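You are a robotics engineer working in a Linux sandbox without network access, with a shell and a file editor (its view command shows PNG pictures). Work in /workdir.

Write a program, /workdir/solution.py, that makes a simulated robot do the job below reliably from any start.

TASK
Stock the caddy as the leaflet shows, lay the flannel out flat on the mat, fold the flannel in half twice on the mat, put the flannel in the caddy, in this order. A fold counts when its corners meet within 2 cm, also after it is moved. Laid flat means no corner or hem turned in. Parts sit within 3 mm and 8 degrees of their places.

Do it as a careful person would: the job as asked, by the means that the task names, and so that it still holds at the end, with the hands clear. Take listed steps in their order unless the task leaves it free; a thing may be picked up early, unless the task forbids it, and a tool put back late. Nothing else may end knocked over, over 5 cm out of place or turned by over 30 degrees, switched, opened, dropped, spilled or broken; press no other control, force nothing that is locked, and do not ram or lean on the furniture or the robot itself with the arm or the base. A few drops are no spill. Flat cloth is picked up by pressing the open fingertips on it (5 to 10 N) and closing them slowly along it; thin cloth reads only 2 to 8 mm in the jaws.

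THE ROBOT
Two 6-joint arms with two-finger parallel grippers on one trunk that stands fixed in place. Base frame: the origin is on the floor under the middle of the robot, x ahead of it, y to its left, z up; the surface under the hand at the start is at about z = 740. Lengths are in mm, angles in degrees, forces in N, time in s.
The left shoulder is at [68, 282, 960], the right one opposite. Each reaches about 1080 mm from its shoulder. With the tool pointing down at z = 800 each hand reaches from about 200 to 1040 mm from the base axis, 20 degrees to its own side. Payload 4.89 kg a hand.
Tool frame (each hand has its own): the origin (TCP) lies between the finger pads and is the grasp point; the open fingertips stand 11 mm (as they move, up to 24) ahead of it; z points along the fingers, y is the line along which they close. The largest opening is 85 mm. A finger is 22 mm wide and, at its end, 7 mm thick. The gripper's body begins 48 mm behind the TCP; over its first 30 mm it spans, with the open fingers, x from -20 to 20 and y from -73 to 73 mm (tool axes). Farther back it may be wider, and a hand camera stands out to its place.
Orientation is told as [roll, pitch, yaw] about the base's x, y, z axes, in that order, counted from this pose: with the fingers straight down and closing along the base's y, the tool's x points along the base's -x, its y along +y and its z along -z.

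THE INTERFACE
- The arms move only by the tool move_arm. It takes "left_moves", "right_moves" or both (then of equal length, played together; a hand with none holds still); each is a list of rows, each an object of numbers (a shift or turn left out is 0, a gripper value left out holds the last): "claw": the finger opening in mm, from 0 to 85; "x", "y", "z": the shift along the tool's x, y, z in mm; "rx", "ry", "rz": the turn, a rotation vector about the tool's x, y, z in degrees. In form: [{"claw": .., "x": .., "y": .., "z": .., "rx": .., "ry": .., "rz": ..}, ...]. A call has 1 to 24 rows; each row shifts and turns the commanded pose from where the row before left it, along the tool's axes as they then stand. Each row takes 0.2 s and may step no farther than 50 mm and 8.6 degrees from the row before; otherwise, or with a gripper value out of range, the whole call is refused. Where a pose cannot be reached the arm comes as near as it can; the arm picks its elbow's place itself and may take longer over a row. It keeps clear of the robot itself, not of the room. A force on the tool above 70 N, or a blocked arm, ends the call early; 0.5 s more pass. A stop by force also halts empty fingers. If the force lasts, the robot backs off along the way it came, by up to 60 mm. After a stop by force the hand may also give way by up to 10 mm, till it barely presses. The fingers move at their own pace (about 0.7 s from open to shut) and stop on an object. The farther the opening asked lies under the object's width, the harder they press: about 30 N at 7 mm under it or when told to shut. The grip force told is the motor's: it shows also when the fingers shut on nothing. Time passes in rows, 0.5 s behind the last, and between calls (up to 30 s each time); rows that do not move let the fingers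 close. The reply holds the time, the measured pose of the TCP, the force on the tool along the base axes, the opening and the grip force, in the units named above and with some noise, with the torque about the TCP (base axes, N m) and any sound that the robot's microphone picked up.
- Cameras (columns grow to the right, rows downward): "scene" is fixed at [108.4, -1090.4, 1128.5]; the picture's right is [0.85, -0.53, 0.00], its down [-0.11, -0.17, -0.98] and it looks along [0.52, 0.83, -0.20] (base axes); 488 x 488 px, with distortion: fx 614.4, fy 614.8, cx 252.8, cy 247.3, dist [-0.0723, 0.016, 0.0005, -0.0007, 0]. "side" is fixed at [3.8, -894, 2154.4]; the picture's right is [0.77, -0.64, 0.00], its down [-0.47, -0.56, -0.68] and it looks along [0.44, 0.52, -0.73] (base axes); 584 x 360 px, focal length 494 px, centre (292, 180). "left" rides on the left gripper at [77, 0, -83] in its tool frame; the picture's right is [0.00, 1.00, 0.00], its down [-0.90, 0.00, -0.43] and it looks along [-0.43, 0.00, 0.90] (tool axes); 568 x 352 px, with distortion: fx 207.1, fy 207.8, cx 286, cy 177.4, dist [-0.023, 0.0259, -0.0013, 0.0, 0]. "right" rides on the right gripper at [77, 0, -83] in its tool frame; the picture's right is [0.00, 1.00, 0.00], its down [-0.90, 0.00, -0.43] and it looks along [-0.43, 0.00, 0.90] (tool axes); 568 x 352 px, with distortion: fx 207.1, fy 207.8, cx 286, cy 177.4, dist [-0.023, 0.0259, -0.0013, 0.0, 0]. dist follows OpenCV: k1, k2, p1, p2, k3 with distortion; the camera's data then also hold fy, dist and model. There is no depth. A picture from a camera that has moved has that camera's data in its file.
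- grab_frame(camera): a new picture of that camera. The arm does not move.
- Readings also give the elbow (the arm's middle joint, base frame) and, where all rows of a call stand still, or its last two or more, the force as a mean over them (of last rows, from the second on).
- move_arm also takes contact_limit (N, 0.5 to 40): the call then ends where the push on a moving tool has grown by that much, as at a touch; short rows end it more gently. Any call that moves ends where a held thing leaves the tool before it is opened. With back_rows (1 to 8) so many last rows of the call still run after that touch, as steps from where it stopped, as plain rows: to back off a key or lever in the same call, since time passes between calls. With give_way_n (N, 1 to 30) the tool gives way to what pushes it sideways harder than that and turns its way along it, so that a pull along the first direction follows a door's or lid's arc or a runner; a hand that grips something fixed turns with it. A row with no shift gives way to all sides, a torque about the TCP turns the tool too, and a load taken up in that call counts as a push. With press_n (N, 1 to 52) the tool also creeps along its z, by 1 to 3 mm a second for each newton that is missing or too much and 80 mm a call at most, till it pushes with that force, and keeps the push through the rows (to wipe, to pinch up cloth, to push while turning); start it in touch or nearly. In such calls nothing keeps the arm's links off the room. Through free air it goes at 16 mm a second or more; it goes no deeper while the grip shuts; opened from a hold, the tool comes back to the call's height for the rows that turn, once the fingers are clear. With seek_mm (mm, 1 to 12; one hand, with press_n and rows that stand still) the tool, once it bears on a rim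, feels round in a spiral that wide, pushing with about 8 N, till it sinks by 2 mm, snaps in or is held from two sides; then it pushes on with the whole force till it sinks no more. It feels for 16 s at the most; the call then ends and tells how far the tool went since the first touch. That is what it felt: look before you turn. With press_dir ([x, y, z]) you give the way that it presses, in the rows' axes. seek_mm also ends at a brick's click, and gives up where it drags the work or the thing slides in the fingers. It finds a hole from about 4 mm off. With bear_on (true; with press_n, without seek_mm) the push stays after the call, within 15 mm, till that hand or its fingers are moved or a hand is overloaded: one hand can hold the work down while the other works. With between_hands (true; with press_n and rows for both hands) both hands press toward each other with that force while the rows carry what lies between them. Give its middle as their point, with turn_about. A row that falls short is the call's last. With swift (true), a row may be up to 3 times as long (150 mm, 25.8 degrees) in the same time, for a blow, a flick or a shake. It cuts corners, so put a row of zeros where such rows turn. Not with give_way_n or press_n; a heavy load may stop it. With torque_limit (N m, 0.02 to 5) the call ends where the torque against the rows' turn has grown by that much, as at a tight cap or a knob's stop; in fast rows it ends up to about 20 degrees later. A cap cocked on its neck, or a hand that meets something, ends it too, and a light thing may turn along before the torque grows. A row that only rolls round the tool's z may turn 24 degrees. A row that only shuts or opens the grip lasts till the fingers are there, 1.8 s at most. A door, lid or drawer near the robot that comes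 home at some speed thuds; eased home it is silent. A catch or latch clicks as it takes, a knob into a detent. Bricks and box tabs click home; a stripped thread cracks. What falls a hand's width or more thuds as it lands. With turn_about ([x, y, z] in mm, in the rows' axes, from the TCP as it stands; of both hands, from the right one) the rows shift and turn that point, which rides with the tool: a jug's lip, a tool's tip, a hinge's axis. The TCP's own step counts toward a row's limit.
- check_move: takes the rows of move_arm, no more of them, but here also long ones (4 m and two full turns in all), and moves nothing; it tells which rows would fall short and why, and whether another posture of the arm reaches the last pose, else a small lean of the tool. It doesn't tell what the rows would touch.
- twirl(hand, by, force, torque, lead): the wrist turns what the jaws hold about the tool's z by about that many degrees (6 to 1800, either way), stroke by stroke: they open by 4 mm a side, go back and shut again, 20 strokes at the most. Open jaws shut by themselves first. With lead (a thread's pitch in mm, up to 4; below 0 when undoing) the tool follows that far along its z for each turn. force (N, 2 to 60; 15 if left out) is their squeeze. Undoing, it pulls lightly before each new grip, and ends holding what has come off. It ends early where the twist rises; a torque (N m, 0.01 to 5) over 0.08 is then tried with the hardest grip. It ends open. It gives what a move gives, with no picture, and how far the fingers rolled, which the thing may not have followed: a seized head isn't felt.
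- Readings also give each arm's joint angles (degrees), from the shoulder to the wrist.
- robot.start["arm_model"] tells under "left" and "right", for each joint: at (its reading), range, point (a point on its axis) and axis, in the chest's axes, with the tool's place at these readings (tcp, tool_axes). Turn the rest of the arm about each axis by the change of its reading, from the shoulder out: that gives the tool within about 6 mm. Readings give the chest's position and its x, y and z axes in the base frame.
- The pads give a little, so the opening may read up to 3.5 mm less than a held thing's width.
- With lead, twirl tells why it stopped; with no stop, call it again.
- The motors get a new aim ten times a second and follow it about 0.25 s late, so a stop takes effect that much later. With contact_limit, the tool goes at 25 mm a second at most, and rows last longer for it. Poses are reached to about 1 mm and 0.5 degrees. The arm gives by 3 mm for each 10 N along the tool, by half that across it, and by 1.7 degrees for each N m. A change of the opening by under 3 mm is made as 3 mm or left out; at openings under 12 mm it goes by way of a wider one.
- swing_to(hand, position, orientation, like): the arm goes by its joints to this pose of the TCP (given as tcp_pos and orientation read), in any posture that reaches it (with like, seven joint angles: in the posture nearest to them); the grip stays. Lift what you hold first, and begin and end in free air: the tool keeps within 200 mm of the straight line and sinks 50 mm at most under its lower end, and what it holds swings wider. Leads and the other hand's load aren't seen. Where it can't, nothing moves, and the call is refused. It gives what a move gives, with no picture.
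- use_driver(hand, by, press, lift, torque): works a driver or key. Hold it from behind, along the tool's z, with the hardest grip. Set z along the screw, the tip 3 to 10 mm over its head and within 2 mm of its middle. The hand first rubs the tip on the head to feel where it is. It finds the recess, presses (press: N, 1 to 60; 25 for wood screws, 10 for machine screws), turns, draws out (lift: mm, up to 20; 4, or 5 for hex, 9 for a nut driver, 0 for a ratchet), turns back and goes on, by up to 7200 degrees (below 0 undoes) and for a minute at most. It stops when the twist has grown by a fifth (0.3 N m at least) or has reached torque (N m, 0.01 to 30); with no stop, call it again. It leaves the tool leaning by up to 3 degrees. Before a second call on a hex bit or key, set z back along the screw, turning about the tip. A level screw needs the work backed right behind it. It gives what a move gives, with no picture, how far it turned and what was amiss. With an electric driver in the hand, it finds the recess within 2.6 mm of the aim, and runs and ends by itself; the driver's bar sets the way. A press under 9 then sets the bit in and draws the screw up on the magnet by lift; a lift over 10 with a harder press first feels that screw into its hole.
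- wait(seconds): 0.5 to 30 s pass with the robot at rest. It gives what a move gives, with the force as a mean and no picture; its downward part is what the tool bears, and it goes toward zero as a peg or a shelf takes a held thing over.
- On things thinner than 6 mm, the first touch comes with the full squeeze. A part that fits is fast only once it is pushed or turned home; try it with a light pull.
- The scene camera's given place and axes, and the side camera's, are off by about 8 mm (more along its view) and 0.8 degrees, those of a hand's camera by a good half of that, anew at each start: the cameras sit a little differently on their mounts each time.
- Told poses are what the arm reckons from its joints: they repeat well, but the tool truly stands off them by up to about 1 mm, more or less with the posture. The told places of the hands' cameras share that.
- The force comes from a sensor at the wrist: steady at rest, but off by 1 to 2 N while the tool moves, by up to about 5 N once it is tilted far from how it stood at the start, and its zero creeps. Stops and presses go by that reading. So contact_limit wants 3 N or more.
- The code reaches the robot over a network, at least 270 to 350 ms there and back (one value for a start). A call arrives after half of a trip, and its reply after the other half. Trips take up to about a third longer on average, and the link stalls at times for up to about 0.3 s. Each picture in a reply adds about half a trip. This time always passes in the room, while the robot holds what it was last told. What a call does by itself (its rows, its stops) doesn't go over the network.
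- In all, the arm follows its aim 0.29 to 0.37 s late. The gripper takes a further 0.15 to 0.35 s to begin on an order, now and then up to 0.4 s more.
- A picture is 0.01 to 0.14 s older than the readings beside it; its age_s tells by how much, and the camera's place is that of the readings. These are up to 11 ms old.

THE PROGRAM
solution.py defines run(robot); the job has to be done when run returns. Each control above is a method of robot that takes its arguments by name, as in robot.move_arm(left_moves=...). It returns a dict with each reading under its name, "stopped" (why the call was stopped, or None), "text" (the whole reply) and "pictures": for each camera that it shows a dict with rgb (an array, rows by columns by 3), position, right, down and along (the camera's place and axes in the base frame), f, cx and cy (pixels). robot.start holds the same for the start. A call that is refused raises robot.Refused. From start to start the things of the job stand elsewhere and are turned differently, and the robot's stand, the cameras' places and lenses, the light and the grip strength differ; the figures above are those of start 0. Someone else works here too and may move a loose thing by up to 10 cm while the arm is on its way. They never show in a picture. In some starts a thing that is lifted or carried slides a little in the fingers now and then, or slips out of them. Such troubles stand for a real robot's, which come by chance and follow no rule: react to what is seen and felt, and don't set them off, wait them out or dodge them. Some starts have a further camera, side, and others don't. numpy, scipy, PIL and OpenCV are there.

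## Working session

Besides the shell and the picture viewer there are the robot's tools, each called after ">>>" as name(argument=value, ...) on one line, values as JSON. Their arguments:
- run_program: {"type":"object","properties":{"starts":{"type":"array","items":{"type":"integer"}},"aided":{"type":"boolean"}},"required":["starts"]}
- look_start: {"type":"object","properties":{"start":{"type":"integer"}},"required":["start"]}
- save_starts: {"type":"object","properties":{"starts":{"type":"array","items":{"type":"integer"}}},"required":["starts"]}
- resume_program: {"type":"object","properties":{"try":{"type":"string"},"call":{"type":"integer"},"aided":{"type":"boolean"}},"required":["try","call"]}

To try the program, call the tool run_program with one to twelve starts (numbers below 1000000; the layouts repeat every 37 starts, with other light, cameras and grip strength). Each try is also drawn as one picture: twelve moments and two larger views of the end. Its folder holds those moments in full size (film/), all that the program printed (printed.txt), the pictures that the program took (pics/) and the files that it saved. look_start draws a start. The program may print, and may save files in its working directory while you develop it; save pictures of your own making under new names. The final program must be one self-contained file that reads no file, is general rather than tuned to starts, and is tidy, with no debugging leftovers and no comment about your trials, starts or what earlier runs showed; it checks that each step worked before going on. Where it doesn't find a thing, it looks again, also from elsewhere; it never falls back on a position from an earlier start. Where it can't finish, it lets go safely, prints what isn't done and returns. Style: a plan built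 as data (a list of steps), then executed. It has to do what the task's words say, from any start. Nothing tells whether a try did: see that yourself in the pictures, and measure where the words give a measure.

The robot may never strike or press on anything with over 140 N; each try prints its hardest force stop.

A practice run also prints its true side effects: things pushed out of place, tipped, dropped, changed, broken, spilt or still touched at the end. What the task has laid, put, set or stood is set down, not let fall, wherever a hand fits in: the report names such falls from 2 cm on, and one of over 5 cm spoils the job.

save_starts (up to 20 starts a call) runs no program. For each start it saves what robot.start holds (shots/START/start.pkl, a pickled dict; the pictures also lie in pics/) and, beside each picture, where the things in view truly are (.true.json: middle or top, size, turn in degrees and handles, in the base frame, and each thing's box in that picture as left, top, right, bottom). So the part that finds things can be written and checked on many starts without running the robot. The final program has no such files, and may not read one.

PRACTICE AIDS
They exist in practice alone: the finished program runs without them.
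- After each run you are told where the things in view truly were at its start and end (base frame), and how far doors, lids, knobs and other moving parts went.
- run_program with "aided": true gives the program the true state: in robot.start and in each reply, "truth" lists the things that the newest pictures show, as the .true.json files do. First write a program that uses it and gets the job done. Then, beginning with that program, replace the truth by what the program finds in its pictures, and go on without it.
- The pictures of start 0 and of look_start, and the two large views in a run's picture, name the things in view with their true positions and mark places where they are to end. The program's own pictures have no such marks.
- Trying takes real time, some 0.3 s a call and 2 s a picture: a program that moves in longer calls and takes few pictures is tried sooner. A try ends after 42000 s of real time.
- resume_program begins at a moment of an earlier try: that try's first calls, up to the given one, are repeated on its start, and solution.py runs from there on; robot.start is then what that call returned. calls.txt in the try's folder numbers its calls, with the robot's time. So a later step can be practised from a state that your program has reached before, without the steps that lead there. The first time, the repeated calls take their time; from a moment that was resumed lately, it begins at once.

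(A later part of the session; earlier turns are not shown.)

```bash
cd /workdir; cat src/c_see.py; cat dev/exp14.py dev/t48.py dev/mock.py dev/build.sh; cat dev/states.py | cut -c1-220 | head -50
```

```text
# ---------------------------------------------------------------- seeing the flannel

CLOTH, LAYER = 310.0, 3.0


def cloth_mask(view):
    """The pixels that show the flannel: those that are plainly yellow, and the warm ones beside them, where it shines."""
    rgb = cv2.GaussianBlur(view.rgb, (0, 0), 0.7) + 4
    logs = np.log(rgb)
    rgb /= np.exp(np.median((logs - logs[..., 1:2])[np.ptp(logs, axis=-1) < 0.3], axis=0))
    red, green, blue = np.moveaxis(np.log(rgb), -1, 0)
    amount = (rgb[..., 0] + rgb[..., 1]) / 2 - rgb[..., 2]
    yellow = ndimage.binary_opening(((green - blue) - 0.6 * np.abs(red - green) > 0.32) & (amount > 12))
    warm = (green - blue > np.maximum(0.18, red - green + 0.03)) & (red - blue > 0.25) & (amount > 10)
    mask = ndimage.binary_dilation(yellow, iterations=8, mask=warm)
    inner = ndimage.binary_erosion(mask, iterations=2)
    return inner | (mask & (amount > 0.45 * ndimage.maximum_filter(amount, 5)))


def outline_in(view, ground, middle, half):
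    """The flannel's outline round the middle, as plane points in the frame of the ground."""
    points = grid(middle, (half, half), 1.0, LAYER)
    patch = ndimage.binary_opening(view.sample(cloth_mask(view), carried(ground, points)) > 0.5)
    contours = cv2.findContours(patch.astype(np.uint8), cv2.RETR_EXTERNAL, cv2.CHAIN_APPROX_NONE)[0]
    best = max(contours, key=cv2.contourArea, default=None)
    if best is None or cv2.contourArea(best) < 600:
        raise Mishap
    return points[best[:, 0, 1], best[:, 0, 0], :2]


def extreme(points, angle, band=1.5):
    reach = points @ heading(angle)
    return points[reach > reach.max() - band].mean(axis=0)


def coverage(outline):
    """The share of the open flannel's area that this outline holds."""
    return cv2.contourArea(outline.astype(np.float32)) / CLOTH ** 2


class Tip(NamedTuple):
    """A point of the flannel's outline, and the direction from there into the cloth."""
    point: np.ndarray
    inward: float

    def inside(self, depth):
        return self.point + depth * heading(self.inward)

    def offsets(self, outline, reach):
        """How far inward and how far aside the outline's points within reach lie."""
        near = outline[norm(outline - self.point) < reach] - self.point
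        if len(near) < 20:
            raise Mishap
        return near @ heading(self.inward), near @ heading(self.inward + 90)

    def refound(self, outline):
        """The same tip on this outline."""
        depth, aside = self.offsets(outline, 45.0)
        rank = depth + 0.25 * np.abs(aside)
        best = rank < rank.min() + 1.5
        return self._replace(point=self.inside(depth[best].mean()) + aside[best].mean() * heading(self.inward + 90))


class Edge(Tip):
    """A point on a straight stretch of the outline."""

    def refound(self, outline):
        return self._replace(point=self.inside(np.median(self.offsets(outline, 25.0)[0])))


def tip_at(outline, point):
    """The tip at this point of the outline; it points along the middle between its two sides."""
    near = outline[norm(outline - point) < 45] - point
    return Tip(point, bearing((near / np.maximum(norm(near), 10)[:, None]).sum(axis=0)))


def sharpest_tip(outline, allowed):
    """The allowed tip that has the least cloth round it."""
    contour, spots = outline.astype(np.float32), np.mgrid[-20:21:2, -20:21:2].reshape(2, -1).T
    spots = spots[norm(spots) <= 20]

    def bulk(point):
        return 1000 * (not allowed(point)) + sum(cv2.pointPolygonTest(contour, tuple(map(float, spot)), False) > 0 for spot in point + spots)

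    return tip_at(outline, min(cv2.convexHull(contour)[:, 0].astype(float), key=bulk))


def corners_of(outline):
    """The corners of an outline that lies about square: near right, far right, far left, near left."""
    return np.array([extreme(outline, angle) for angle in (225, 315, 45, 135)])


def square_of(outline):
    """The same corners, as the points in which the lines along the four sides meet."""
    corners, lines = corners_of(outline), []
    for start, end in zip(corners, np.roll(corners, -1, axis=0)):
        share, aside = (outline - start) @ unit(end - start) / max(norm(end - start), 1.0), (outline - start) @ across(unit(end - start))
        side = outline[(np.abs(share - 0.5) < 0.35) & (np.abs(aside) < 40)]
        if len(side) < 20:
            raise Mishap
        dx, dy, x, y = cv2.fitLine(side.astype(np.float32), cv2.DIST_HUBER, 0, 0.01, 0.01).ravel()
        lines.append([dy, -dx, dy * x - dx * y])
    return np.array([np.linalg.lstsq(pair[:, :2], pair[:, 2], rcond=None)[0] for pair in np.stack([np.roll(lines, 1, axis=0), lines], 1).astype(float)])


def sides_of(corners):
    return norm(np.roll(corners, -1, axis=0) - corners)


def misfit(outline, corners):
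    """How far the sides between the corners are from the outline, for 30 points on each side."""
    sides = np.linspace(corners, np.roll(corners, -1, axis=0), 30, axis=1)
    return spatial.cKDTree(outline).query(sides)[0]


LIMIT = 400
BEDS = {122: (8, ("hang", "hang")), 166: (5, ("plain", "plain"))}
V = {"flings": 1, "strict": 1, "least": -5}


def run(robot):
    rig, bench = Rig(robot), Bench()
    folder = Folder(rig, bench)
    try:
        start, V["mode"] = BEDS[min(BEDS, key=lambda t: abs(t - robot.start["t"]))]
        known(robot, rig, bench, start)
        folder.fold_again(folder.fold_once(folder.spread()))
    except (Mishap, Failed, robot.Refused):
        where()
        log(__import__("sys").exc_info()[1])
        rig.look("scene")
    finally:
        pickle.dump(_PICS, open("pics.pkl", "wb"))
from mock import *
exec(open('/workdir/dev/states.py').read(),g); exec(open('/workdir/dev/'+sys.argv[1]).read(),g); g['where']=lambda: print(traceback.format_exc())
print(bend(Posture('left',np.array([657.7,496.5,849.9,86.7,-0.7,-90.6]))))
Tip.refound=lambda s,o: s; Edge.refound=lambda s,o: s
R=lambda x,y,a,b: poly([(x,y),(x+a,y),(x+a,y+b),(x,y+b)])
for cxy in [(813,-40),(813,60),(763,-140),(763,60),(813,-90),(763,-40)]:
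    V=g['V']
    print(cxy); rig=MockRig(); b=bench(*cxy); f=Folder(rig,b)
    outs=[]; f.outline=lambda h,s,half: outs.pop(0) if half>100 else None
    rig.q['left']=f.reaching("left",(140,180,360),0.0); rig.q['right']=CLEAR.copy(); rig.aim=dict(rig.q)
    outs[:]=[R(30,15,220,310),R(28,25,310,310), R(-42,25,310,155),R(25,25,155,155)]
    f.fold_again(f.fold_once(f.spread())); show(rig); print('   t',round(rig.reading['t']))
# kinematic dry run of the cloth motions
from lib import *
import numpy as np, traceback
g=load('src/a_core.py','src/b_fit.py','src/d_bench.py','src/c_see.py','src/e_stock.py','src/f_fold.py'); globals().update(g)
g['log']=lambda *a: None
def bend(p):
    a=at_height(heading(p.azimuth),0); f=p.forearm_end-p.elbow; l=p.wrist-p.inner_wrist
    return np.degrees(np.arctan2(f@a,f[2]))%360+np.degrees(np.arctan2(l[2],l@a))
def balls(hand,q,opening):
    p=Posture(hand,q); A=tool_axes(q); out=[]
    def seg(a,b,r,n=8): out.extend([(*x,r) for x in np.linspace(a,b,n)])
    normal=at_height(heading(p.azimuth+90),0)*SIDE[hand]
    seg(shoulder(hand)-138*normal,p.elbow-138*normal,58,14); seg(p.elbow-138*normal,p.elbow,60,4); seg(p.elbow,p.forearm_end,45,14)
    seg(p.forearm_end+30*normal,p.inner_wrist,45,5); seg(p.inner_wrist,p.wrist,45,5); seg(p.wrist-30*A[:,2],q[:3]-100*A[:,2],44,6)
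    seg(q[:3]+A@[84,-15,-90],q[:3]+A@[84,15,-90],26,2)
    for s in (1,-1): seg(q[:3]+A@[0,s*(opening/2+3),15],q[:3]+A@[0,s*(opening/4+32),-62],17,5)
    return np.array(out)
class MockRig(Rig):
    def __init__(s):
        s.q={'left':pose((695,324,985)),'right':pose((628,-202,984))}; s.o=dict(left=85.,right=85.); s.aim=dict(s.q); s.reading={'t':0}; s.stats={}; s.robot=s
    def pose(s,hand,tool=None): return s.q[hand]
    def opening(s,h): return max(s.o[h],2.5)
    def force(s,h): return np.zeros(3)
    def look(s,c): return None
    def wait(s,seconds): pass
    def send(s,rows,**o):
        where='<'.join(f.name for f in traceback.extract_stack()[::-1] if f.filename=='sol' and f.name not in('move','go','carry','follow','grip'))
        n=len(list(rows.values())[0]); assert n<=24
        for k in range(n):
            for h,R in rows.items():
                r=R[k]; d=np.array([r.get(a,0) for a in 'xyz']); w=np.array([r.get(a,0) for a in('rx','ry','rz')])
                assert norm(d)<=50*(3 if o.get("swift") else 1) and norm(w)<=8.6*(3 if o.get("swift") else 1),(where,d,w)
                A=tool_axes(s.q[h]); q=pose_of(frame(s.q[h][:3]+A@d,A@Rotation.from_rotvec(w,degrees=True).as_matrix()))
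                q[5]+=360*np.round((s.q[h][5]-q[5])/360); s.q[h]=q; s.o[h]=r.get('claw',s.o[h])
            a,b=(balls(h,s.q[h],s.o[h]) for h in HANDS)
            gap=(norm(a[:,None,:3]-b[:,:3])-a[:,None,3]-b[:,3]).min()
            P=[Posture(h,s.q[h]) for h in HANDS]
            st=s.stats.setdefault(where,[1e9,1e9,0,1e9,0,0,1e9,1e9,0]); st[8]=max(st[8],*map(bend,P)); pts=np.vstack([carried(frame(s.q[h][:3],tool_axes(s.q[h])),hand_points(s.o[h],0)) for h in HANDS]+[p.underside() for p in P]); st[6]=min(st[6],*[np.maximum(k.gap(pts),pts[:,2]-k.top).min() for k in BLOCKS]); st[7]=min(st[7],np.maximum(pts[:,2]-742,BLOCKS[0].place[0]+32+20-188-25.5-pts[:,0]).min()); st[0]=min(st[0],gap); st[1]=min(st[1],*[p.spare for p in P]); st[2]=max(st[2],*[abs(p.roll) for p in P]); st[3]=min(st[3],*[p.regular for p in P]); st[4]=max(st[4],*[norm(s.q[h][3:5]) for h in HANDS]); st[5]+=1
        s.reading['t']+=0.2*n+0.9
def poly(pts):
    pts=np.array(pts,float); return np.vstack([np.linspace(a,b,int(norm(a-b))) for a,b in zip(pts,np.roll(pts,-1,0))])
class B: pass
BLOCKS=[]
def bench(cx,cy):
    b=B(); b.caddy=np.array([cx,cy,0.]); b.mat=np.array([cx+20,cy+345,0.]); b.in_caddy=lambda s: at_height(placed(s,b.caddy),0)
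    BLOCKS[:]=[Block(np.array([cx+x,cy+y,0.]),np.array(sz,float),top,1.0) for x,y,sz,top in [(-32,113.5,(236,9),771),(-32,-113.5,(236,9),771),(-145.5,0,(9,236),771),(114,0,(72,236),771),(118,0,(36,210),812),(350,0,(60,320),1000)]]
    return b
def show(rig):
    for k,v in rig.stats.items():
        if v[0]<30 or v[1]<3 or v[2]>165 or v[3]<0.35 or v[6]<8 or v[7]<0 or v[8]>268 or '-v' in sys.argv: print('  ',k,'gap %d spare %d roll %d reg %.2f lean %d rows %d caddy %d low %d bend %d'%tuple(v))
#!/bin/bash
cd /workdir; cat "$@" > solution.py; python3 -m py_compile solution.py && date


STATES = {0: {'mounts': {'left': [1.818, 0.418, -4.957, -0.08, 0.113, 0.121], 'right': [-3.21, -2.054, -1.73, 0.295, -0.123, -0.064]}, 'mat': [783.08, 303.65, 0.03], 'caddy': [763.4, -39.55, 0.02], 'eyes': {'left': [[0.0
STARTS = {0: [695, 324, 986, 628, -202, 984], 1: [564, 289, 1055, 413, -585, 1089], 3: [599, 292, 1086, 713, -360, 1031], 5: [671, 332, 1032, 628, -161, 1057], 6: [647, 395, 1076, 429, -557, 1110], 8: [580, 433, 1075, 61


def where():
    import traceback
    log("MISHAP", " < ".join(f"{f.name}:{f.lineno}" for f in traceback.extract_tb(__import__("sys").exc_info()[2])))


def known(robot, rig, bench, start=None):
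    if start is None:
        here = np.r_[robot.start["left_tcp_pos"], robot.start["right_tcp_pos"]]
        start = min(STARTS, key=lambda s: norm(here - STARTS[s]))
    state = STATES[start]
    rig.mounts = {k: np.array(v) for k, v in state["mounts"].items()}
    rig.eyes = {k: np.array(v) for k, v in state["eyes"].items()}
    bench.mat, bench.caddy = np.array(state["mat"]), np.array(state["caddy"])
    log("calibration 1", [0] * 12 + state["mat"])
    return start
```

```bash
cd /workdir; cat src/d_bench.py; sed -n '/def stow/,$p' dev/f_fold_saddle.py; grep -n "def " dev/f_fold_saddle.py
```

```text
# ---------------------------------------------------------------- the things

TABLE = 740.0
MAT_SIZE, MAT_TOP = (376.0, 396.0), TABLE + 2
CADDY_SIZE, WALL_TOP, RACK_TOP, PIN_TOP = (300.0, 236.0), TABLE + 31, TABLE + 27.7, TABLE + 48
TRAY_MIDDLE, TRAY_FLOOR, SOCKET_FLOOR = (-32.0, 0.0), TABLE + 6, TABLE + 8
SLOTS = [(118.0, 94.0), (118.0, 58.0), (118.0, 22.0)]
PINS = [(118.0, -14.0), (118.0, -48.0)]
RECESS = (118.0, -90.0)
WOOD = (0.32, -0.43)
TABS = [(u + end, v) for u, v in SLOTS for end in (-22.5, 22.5)]


def caddy_shape(spacing):
    tray = prism(rectangle((-32, 0), (236, 236), 0.2), TABLE, WALL_TOP, spacing)
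    rack = prism(rectangle((118, 0), (64, 236), 0.2), TABLE, RACK_TOP, spacing)
    return np.vstack([tray[tray[:, 0] < 80], rack[rack[:, 0] > 92]])


MAT_SHAPE = prism(rectangle((0, 0), MAT_SIZE, 6), TABLE, MAT_TOP, 20)
CADDY_SHAPE = caddy_shape(14)
RACK_SHAPE = np.vstack([caddy_shape(6), marking(circle(38.4) + RECESS, RACK_TOP)]
                       + [marking(rectangle(tab, (7, 22), 0.2), RACK_TOP) for tab in TABS])
STANCES = (np.eye(3), turn_matrix("y", 90), turn_matrix("z", 90) @ turn_matrix("x", 90))
LABEL_HALF, LID, BEVEL = 73.0, 10.0, 0.25


class Kind(NamedTuple):
    """A sort of part. Its frame lies in its middle, with z upward when it stands; its tone is relative to the table's."""
    name: str
    size: tuple
    tone: tuple
    seat_level: float

    @property
    def round(self):
        return self.size[0] == self.size[1]

    @property
    def core(self):
        """The stretch of its axis that has the tone."""
        return (self.size[2] / 2 - LID if self is POT else -self.size[2] / 2), self.size[2] / 2

    def extent(self, stance):
        return np.abs(STANCES[stance] @ self.size)

    def frame(self, place, level, stance=0):
        return level_frame(place, level + self.extent(stance)[2] / 2) @ frame(np.zeros(3), STANCES[stance])

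    def block_round(self, own):
        """The upright box round a part that has this frame."""
        yaw = bearing(own[:, np.argmin(np.abs(own[2, :3]))])
        size = np.abs(turn_matrix("z", -yaw) @ own[:3, :3]) @ self.size
        return Block(at_height(own[:, 3], yaw), size[:2], own[2, 3] + size[2] / 2, 1.0, own[2, 3] - size[2] / 2)

    @lru_cache
    def shape(self):
        outline = circle(self.size[0]) if self.round else rectangle((0, 0), self.size[:2], 1.5)
        shape = prism(outline, *self.core, 4.5, crease=True)
        if self is POT:
            seam = shape[:, 8] == -1
            shape[seam, 6:9], shape[seam, 12] = shape[seam, 9:12], True
            body = prism(0.98 * outline, -self.size[2] / 2, self.core[0], 4.5)
            shape = np.vstack([shape, body[body[:, 8] != 1]])
        shape[:, :3] -= BEVEL * np.abs(shape[:, 8:9]) * (shape[:, 6:9] + shape[:, 9:12])
        return shape


STICKS = (Kind("red stick", (30.0, 20.0, 62.0), (0.87, -0.24, -0.47), SOCKET_FLOOR),
          Kind("green stick", (30.0, 20.0, 62.0), (-0.21, -0.55, 0.15), SOCKET_FLOOR),
          Kind("white stick", (30.0, 20.0, 62.0), (0.18, -0.16, 0.65), SOCKET_FLOOR))
DRUM = Kind("felt drum", (26.0, 26.0, 28.0), (0.21, -0.29, 0.54), RACK_TOP)
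POT = Kind("polish pot", (36.0, 36.0, 48.0), (0.18, -0.16, -0.55), SOCKET_FLOOR)


class Part:
    """A part: its kind, its seat in the caddy's frame, and where and how it was last seen at rest."""

    def __init__(self, kind, seat):
        self.kind, self.seat, self.seated = kind, seat, False
        self.place, self.level, self.stance = None, TABLE, 0

    @property
    def frame(self):
        return self.kind.frame(self.place, self.level, self.stance)

    @property
    def block(self):
        size = self.kind.extent(self.stance)
        rounding = size[0] / 2 if self.kind.round and self.stance == 0 else 0.0
        return Block(self.place, size[:2] - 2 * rounding, self.level + size[2], rounding)


# ---------------------------------------------------------------- seeing the things

def likeness(tones, wanted, shade=0.0):
    """How like the wanted tone the tones are (0 to 1); they may be darker by the shade."""
    misses = tones - wanted
    misses[..., 2] -= np.clip(misses[..., 2], -shade, 0)
    return np.exp(-0.5 * ((misses / (np.array([0.06, 0.06, 0.25]) + 0.12 * np.abs(wanted))) ** 2).sum(axis=-1))


def grid(middle, half, cell, z):
    x, y = np.meshgrid(*[c + np.arange(-h, h + 1e-6, cell) for c, h in zip(middle[:2], half)], indexing="ij")
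    return np.dstack([x, y, np.full_like(x, z)])


def layers(views, images, points, blocks=()):
    """What each view's image shows at a two-dimensional array of points; NaN where it does not see them."""
    return np.array([np.where(in_sight(view, points, blocks), view.sample(image, points), np.nan) for view, image in zip(views, images)])


def mean_seen(values, axis=None):
    return np.nansum(values, axis=axis) / (np.isfinite(values).sum(axis=axis) + 0.3)


def contrast(image, inner, outer):
    return cv2.filter2D(image, -1, inner / inner.sum() - outer / outer.sum(), borderType=cv2.BORDER_REPLICATE)


def bare_table(views):
    """For each view, the silhouette of all that hides the blue table top."""
    points, silhouettes = grid((800, 50), (200, 550), 8.0, TABLE), []
    for own in ([view for view in views if view.hand == hand] for hand in HANDS):
        blues = [view.tones[..., 1] - view.tones[..., 0] for view in own]
        level = np.percentile(np.concatenate([view.sample(blue, points)[view.shows(points)] for view, blue in zip(own, blues)]), 92)
        silhouettes += [Silhouette(view, (blue - level + 0.3) / 0.18) for view, blue in zip(own, blues)]
    return silhouettes


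def footprint(views, size):
    """The rough place of a rectangle of this size that hides the table top; None if there is none."""
    points, plain = grid((850, 100), (380, 700), 4.0, TABLE), bare_table(views)
    bare = np.sort(np.nan_to_num(layers(plain, [view.outside for view in plain], points)), axis=0)[-2]
    best = (0.4, None)
    for yaw in np.arange(-30.0, 31.0, 2.0):
        gap = Block(np.array([0, 0, yaw]), size, 0).gap(grid((0, 0), (280, 280), 4.0, 0))
        score = contrast(bare, np.abs(gap - 6) < 7, np.abs(gap + 14) < 13)
        if score.max() > best[0]:
            best = (score.max(), at_height(points.reshape(-1, 3)[score.argmax()], yaw))
    log("footprint", *best)  #D
    return best[1]


def calibrate(views, fingers, mat, caddy):
    """How both cameras sit on their mounts, and the exact places of mat and caddy; None if the pictures do not fit."""
    plain = bare_table(views)
    pads = [(view, view.pads(), np.eye(4)) for view in fingers]

    def sights(values, pictures):
        for view in pictures + fingers:
            view.mount(values[:12].reshape(2, 6)[HANDS.index(view.hand)])
        things = (MAT_SHAPE, level_frame(values[12:15])), (CADDY_SHAPE, level_frame(values[15:]))
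        return [(view, *thing) for view in pictures for thing in things]

    spread = [4, 4, 6, 0.5, 0.5, 0.5] * 2 + [10, 10, 3] * 2
    values, _ = fit(lambda trial: sights(trial, plain), np.r_[np.zeros(12), mat, caddy], spread, (20, 12, 6))
    values, _ = fit(lambda trial: sights(trial, views), values, spread, (4, 3))
    values, quality = fit(lambda trial: sights(trial, views) + pads, values, spread, (6, 4, 2.5, 2))
    log("calibration", quality, np.round(values, 2).tolist())  #D
    return (dict(zip(HANDS, values[:12].reshape(2, 6))), values[12:15], values[15:]) if quality > 0.75 else None


class Bench:
    """What is known of the things on the table."""

    def __init__(self):
        self.mat = self.caddy = None
        self.table_tones = {}
        self.parts = []

    def colours(self, view):
        return view.tones - self.table_tones[view.hand]

    def in_caddy(self, spot):
        return at_height(placed(spot, self.caddy), self.caddy[2])

    def level(self, points):
        """The height of the surface under the points."""
        gaps = [Block(place, size, 0).gap(points) for place, size in ((self.caddy, CADDY_SIZE), (self.mat, MAT_SIZE))]
        return np.select([gaps[0] < 0, gaps[1] < 0], [TRAY_FLOOR, MAT_TOP], TABLE)

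    def caddy_blocks(self):
        walls = [((u, 0), (9, 236)) for u in (-145.5, 81.5)] + [((-32, v), (236, 9)) for v in (-113.5, 113.5)]
        return [Block(self.in_caddy((118, 0)), (64, 236), RACK_TOP)] + [Block(self.in_caddy(spot), size, WALL_TOP) for spot, size in walls]

    def part_blocks(self, without):
        return [part.block for part in self.parts if part is not without and part.place is not None]

    def blocks(self, without):
        """What stands in the way of this part."""
        pins = [Block(self.in_caddy(pin), (0, 0), PIN_TOP, 3) for pin in PINS if pin != without.seat]
        return self.caddy_blocks() + pins + self.part_blocks(without)

    def learn_table(self, views):
        points = grid(self.caddy, (160, 500), 6.0, TABLE)
        for hand in HANDS:
            seen = np.vstack([view.sample(view.tones, points)[view.shows(points)] for view in views if view.hand == hand])
            blue = seen[:, 1] - seen[:, 0]
            self.table_tones[hand] = np.median(seen[blue > np.percentile(blue, 95) - 0.2], axis=0)

    def read_rack(self, views):
        """List the parts in the leaflet's order, each stick with the slot that is marked in its colour."""
        points = np.insert(placed(TABS, self.caddy), 2, RACK_TOP, axis=1).reshape(3, 2, 3)
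        marks = np.column_stack([np.nanmedian(layers(views, [self.colours(view)[..., k] for view in views], points), axis=(0, 2)) for k in (0, 1)])
        slots, kinds = optimize.linear_sum_assignment(norm(marks[:, None] - np.array([kind.tone[:2] for kind in STICKS])))
        self.parts = [Part(STICKS[kind], SLOTS[slot]) for slot, kind in zip(slots, kinds)] + [Part(DRUM, pin) for pin in PINS] + [Part(POT, RECESS)]

    def refit_caddy(self, views, blocks, guess=None, near=None):
        """Fit the caddy where it was last seen, or at the guess; with near, only by its edges round that spot of it."""
        place = self.caddy if guess is None else guess
        shape = RACK_SHAPE if near is None else RACK_SHAPE[norm(RACK_SHAPE[:, :2] - near) < 105]
        woods = [Silhouette(view, (norm(self.colours(view)[..., :2] - WOOD) - 0.1) / 0.16) for view in views]
        for pictures, spread, searches in ((woods, (6, 6, 2), (14, 8, 4)), (views, (2, 2, 0.5), (2.5, 2))):
            p0, q0 = place, locals().get("quality")  #D
            place, quality = fit(lambda trial: [(view, shape, level_frame(trial)) for view in pictures], place, spread, searches, blocks)
        log("caddy", q0, quality, np.round(place, 2).tolist(), (p0 - self.caddy)[:2], (place - p0)[:2])  #D
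        if quality > 0.5:
            self.caddy = place
            for part in self.parts:
                if part.seated:
                    part.place = self.in_caddy(part.seat)
        return quality > 0.5

    def match(self, part, views, place, stance, search=5):
        """Fit the part near the place: how well outline and colour agree (0 to 1), the place and the level."""
        kind, blocks = part.kind, self.blocks(part)
        level = part.level if part.seated else float(self.level(place))
        spread = (6, 6, 1e-3 if kind.round and stance == 0 else 30)
        place, quality = fit(lambda trial: [(view, kind.shape(), kind.frame(trial, level, stance)) for view in views],
                             place, spread, (search, 3, 2), blocks)
        inside = [(x, y, kind.core[1] - z) for x in (-7, 7) for y in (-6, 6) for z in (2, 0.3 * np.ptp(kind.core))]
        points = carried(kind.frame(place, level, stance), [inside])
        colour = mean_seen(layers(views, [likeness(self.colours(view), kind.tone, 0.6) for view in views], points, blocks))
        log("   match", kind.name, stance, quality, colour, np.round(place, 1).tolist())  #D
        return quality * (colour > 0.3), place, level

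    def refit(self, part, views):
        """Bring the part's place up to date; False if it is not seen there."""
        quality, place, _ = self.match(part, views, part.place, part.stance)
        if quality > 0.55:
            part.place = place
        return quality > 0.55

    def read_label(self, pot, views):
        """Turn the standing pot's frame so that its label faces along -x."""
        angles = np.arange(0.0, 360.0, 2.0)
        rim = np.insert(heading(angles).T, 2, 0, axis=1)
        points = pot.frame[:3, 3] + rim * pot.kind.size[0] / 2 + np.array([-3.0, 3.0, 9.0])[:, None, None] * UP
        white = layers(views, [likeness(self.colours(view), STICKS[2].tone, 0.7) for view in views], points, self.blocks(pot))
        toward = np.array([view.position for view in views])[:, None, None] - points
        weights = np.clip((toward * rim).sum(axis=-1) / norm(toward) - 0.15, 0, 1) / norm(toward) ** 2
        votes = np.nansum(weights * (np.minimum(white, 0.6) - 0.3), axis=(0, 1))
        scores = (np.abs(wrap(angles[:, None] - angles)) < LABEL_HALF) @ votes
        pot.place[2] = wrap(bearing(heading(angles) @ np.exp((scores - scores.max()) / np.abs(votes).max())) + 180)
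        log("   label", pot.place[2])  #D

    def candidates(self, part, views, points, stance):
        """The places among the points where the part's colour fills the room that it would take up, best first."""
        kind, size, solid = part.kind, part.kind.extent(stance), [Block(self.caddy, CADDY_SIZE, RACK_TOP)]
        if stance == 0:
            heights = size[2] / 2 + np.linspace(max(kind.core[0] + 2, 10 - size[2] / 2), kind.core[1] - 2, 2 + 2 * (size[2] > 50))
        else:
            heights, size = size[2] * np.array([0.4, 0.8]), np.array([np.ptp(kind.core), size[1]])
        level, images = self.level(points), [likeness(self.colours(view), kind.tone, 0.6) for view in views]
        filled = np.mean([mean_seen(layers(views, images, points + (level + z)[..., None] * UP, self.caddy_blocks()[:1]), 0) for z in heights], axis=0)
        bare = layers(views, [likeness(self.colours(view), np.zeros(3), 0.8) for view in views], points + TABLE * UP, solid)
        free = np.maximum(np.nan_to_num(bare).max(axis=0), 0.6 * (level > TABLE))
        taken = np.any([block.gap(points) < 6 for block in self.caddy_blocks() + self.part_blocks(part)], axis=0)
        found, round_about = [], kind.round and stance == 0
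        for yaw in np.arange(0.0, 1.0 if round_about else 180.0, 22.5):
            shape = Block(np.array([0, 0, yaw]), *(((0, 0), 0, size[0] / 2) if round_about else (size[:2], 0)))
            gap = shape.gap(grid((0, 0), (51, 51), 3.0, 0))
            ring = np.abs(gap - 11) < 5
            score = contrast(filled, gap < 0, ring) * np.clip(cv2.filter2D(free, -1, ring / ring.sum()) / 0.3 - 0.8, 0, 1) * ~taken
            peaks = (score == ndimage.maximum_filter(score, 11)) & (score > 0.12)
            found += [(value, at_height(point, yaw)) for value, point in zip(score[peaks], points[peaks])]
        best = []
        for value, place in sorted(found, key=lambda item: -item[0]):
            if all(norm((place - other)[:2]) > 20 for other in best) and len(best) < 3:
                best.append(place)
                log("   candidate", kind.name, stance, value, place)  #D
        return best

    def search(self, part, views, middle, half):
        """Look for the part, standing or lying, in this stretch of the table; False if it is not there."""
        kind, points, best = part.kind, grid(middle, half, 3.0, 0.0), (0.55,)
        for stance in range(2 if kind.round else 3):
            for spot in self.candidates(part, views, points, stance):
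                middle = at_height(spot, TABLE + 25)
                nearest = sorted(views, key=lambda view: norm(view.position - middle) + 1e3 * (not view.shows(middle)))[:4]
                turns = (0, 180) if stance and kind is POT else (0,) if kind.round or stance else (0, 45, 90, 135)
                for yaw in spot[2] + np.array(turns):
                    guess = at_height(spot[:2] - np.mean(kind.core) * heading(yaw) * (stance > 0), yaw)
                    best = max(best, (*self.match(part, nearest, guess, stance), stance), key=lambda result: result[0])
                if best[0] > 0.8:
                    break
            if best[0] > 0.8:
                break
        if len(best) > 1:
            _, part.place, part.level, part.stance = best
            if kind is POT and part.stance == 0:
                self.read_label(part, views)
        return len(best) > 1
    def stow(self, corners):
        """Take the folded flannel by its fold, and lay it in the caddy's tray."""
        rig, bench, along = self.rig, self.bench, bearing(corners[3] - corners[0])
        ends = {"left": (Tip(corners[3], along + 180), Pinch(20.0, 38.0, 8.0)), "right": (Tip(corners[0], along), Pinch(24.0, 38.0, 30.0))}
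        inward = heading(along - 90)

        def over(hand, rise):
            return shifted(self.over(hand, *ends[hand], -90.0, rise), at_height(11 * inward, 3))

        self.go({hand: [at_least(rig.aim[hand], 900), over(hand, 130), over(hand, 30), over(hand, 0)] for hand in HANDS}, claw=dict.fromkeys(HANDS, 38))
        rig.look("left")  #D
        self.one_sided(dict.fromkeys(HANDS, 1), (38, 30, 22, 14, 0))
        log("HOLDS stow", rig.opening("left"), rig.opening("right"))  #D
        self.reversed = {"left": 0.0, "right": 180.0}
        goal = at_height(bench.in_caddy(np.add(TRAY_MIDDLE, (-37, 10 - self.span() / 2))), TRAY_FLOOR)
        self.lay([at_height(25 * inward, 70), at_height(80 * inward, 150), at_height(90 * inward, 215)], goal, bench.caddy[2] + 90, bench.caddy[2],
                 [(115, 215, 1), (115, 140, 1), (85, 100, 1), (40, 50, 1), (0, 15, 1)], leans_of(rig.aim))
        self.go({"right": [PARKED["right"]], "left": [leant_to_reach("left", at_height(bench.in_caddy(np.add(TRAY_MIDDLE, (50, 0))), 960), 0.0)]}, claw={"left": 85})
        log("STOWED")  #D
        rig.look("left")
18:    def deeper(self, by):
28:    def __init__(self, rig, bench):
33:    def yaw(self):
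36:    def on_mat(self, x, y, rise=0.0):
39:    def over_mat(self, point):
42:    def fingertips(self, hand):
46:    def span(self):
49:    def along(self):
52:    def holds(self, hand):
55:    def go(self, paths, **options):
62:    def carry(self, paths, **options):
69:    def outline(self, hand, spot, half):
72:    def overview(self, hands=HANDS):
79:    def over(self, hand, tip, pinch, yaw, rise):
86:    def take(self, holds):
90:        def lookout(hand, tip, pinch, yaw, rise=75.0):
115:    def one_sided(self, senses, widths):
122:    def wipe(self, start, end, yaw, opening):
129:    def let_go(self, hands):
136:    def put_down(self):
148:    def held(self, hand, point, inward, lean=(0.0, 0.0)):
152:    def holding(self, point, along, span, splay=0.0, leans=UPRIGHT):
157:    def follow(self, stations, **options):
160:    def stretch(self, poses, span, most, pull=3.0):
172:def leans_of(poses):
184:    def draw_out(self, tip):
186:        def on_diagonal(ahead, rise):
197:    def take_diagonal(self, tip):
209:    def open_up(self, outline):
216:        def poses(span, ahead=260.0, rise=290.0):
234:    def take_near_hem(self, corners):
238:    def draw_over_edge(self):
242:        def poses(span, ahead=-50.0, rise=335.0, share=0.0):
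253:    def fling(self, corners):
277:        def poses(span, ahead=125.0, rise=330.0):
294:    def iron(self, tip, hand):  #D
304:    def is_flat(self, outline):
310:    def spread(self):
351:    def lay(self, lift, goal, along, trailing, path, leans):
357:        def place(behind, rise):
360:        def poses(behind, rise, share):
376:    def fold_once(self, corners):
387:    def fold_again(self, corners):
403:    def stow(self, corners):
409:        def over(hand, rise):
```

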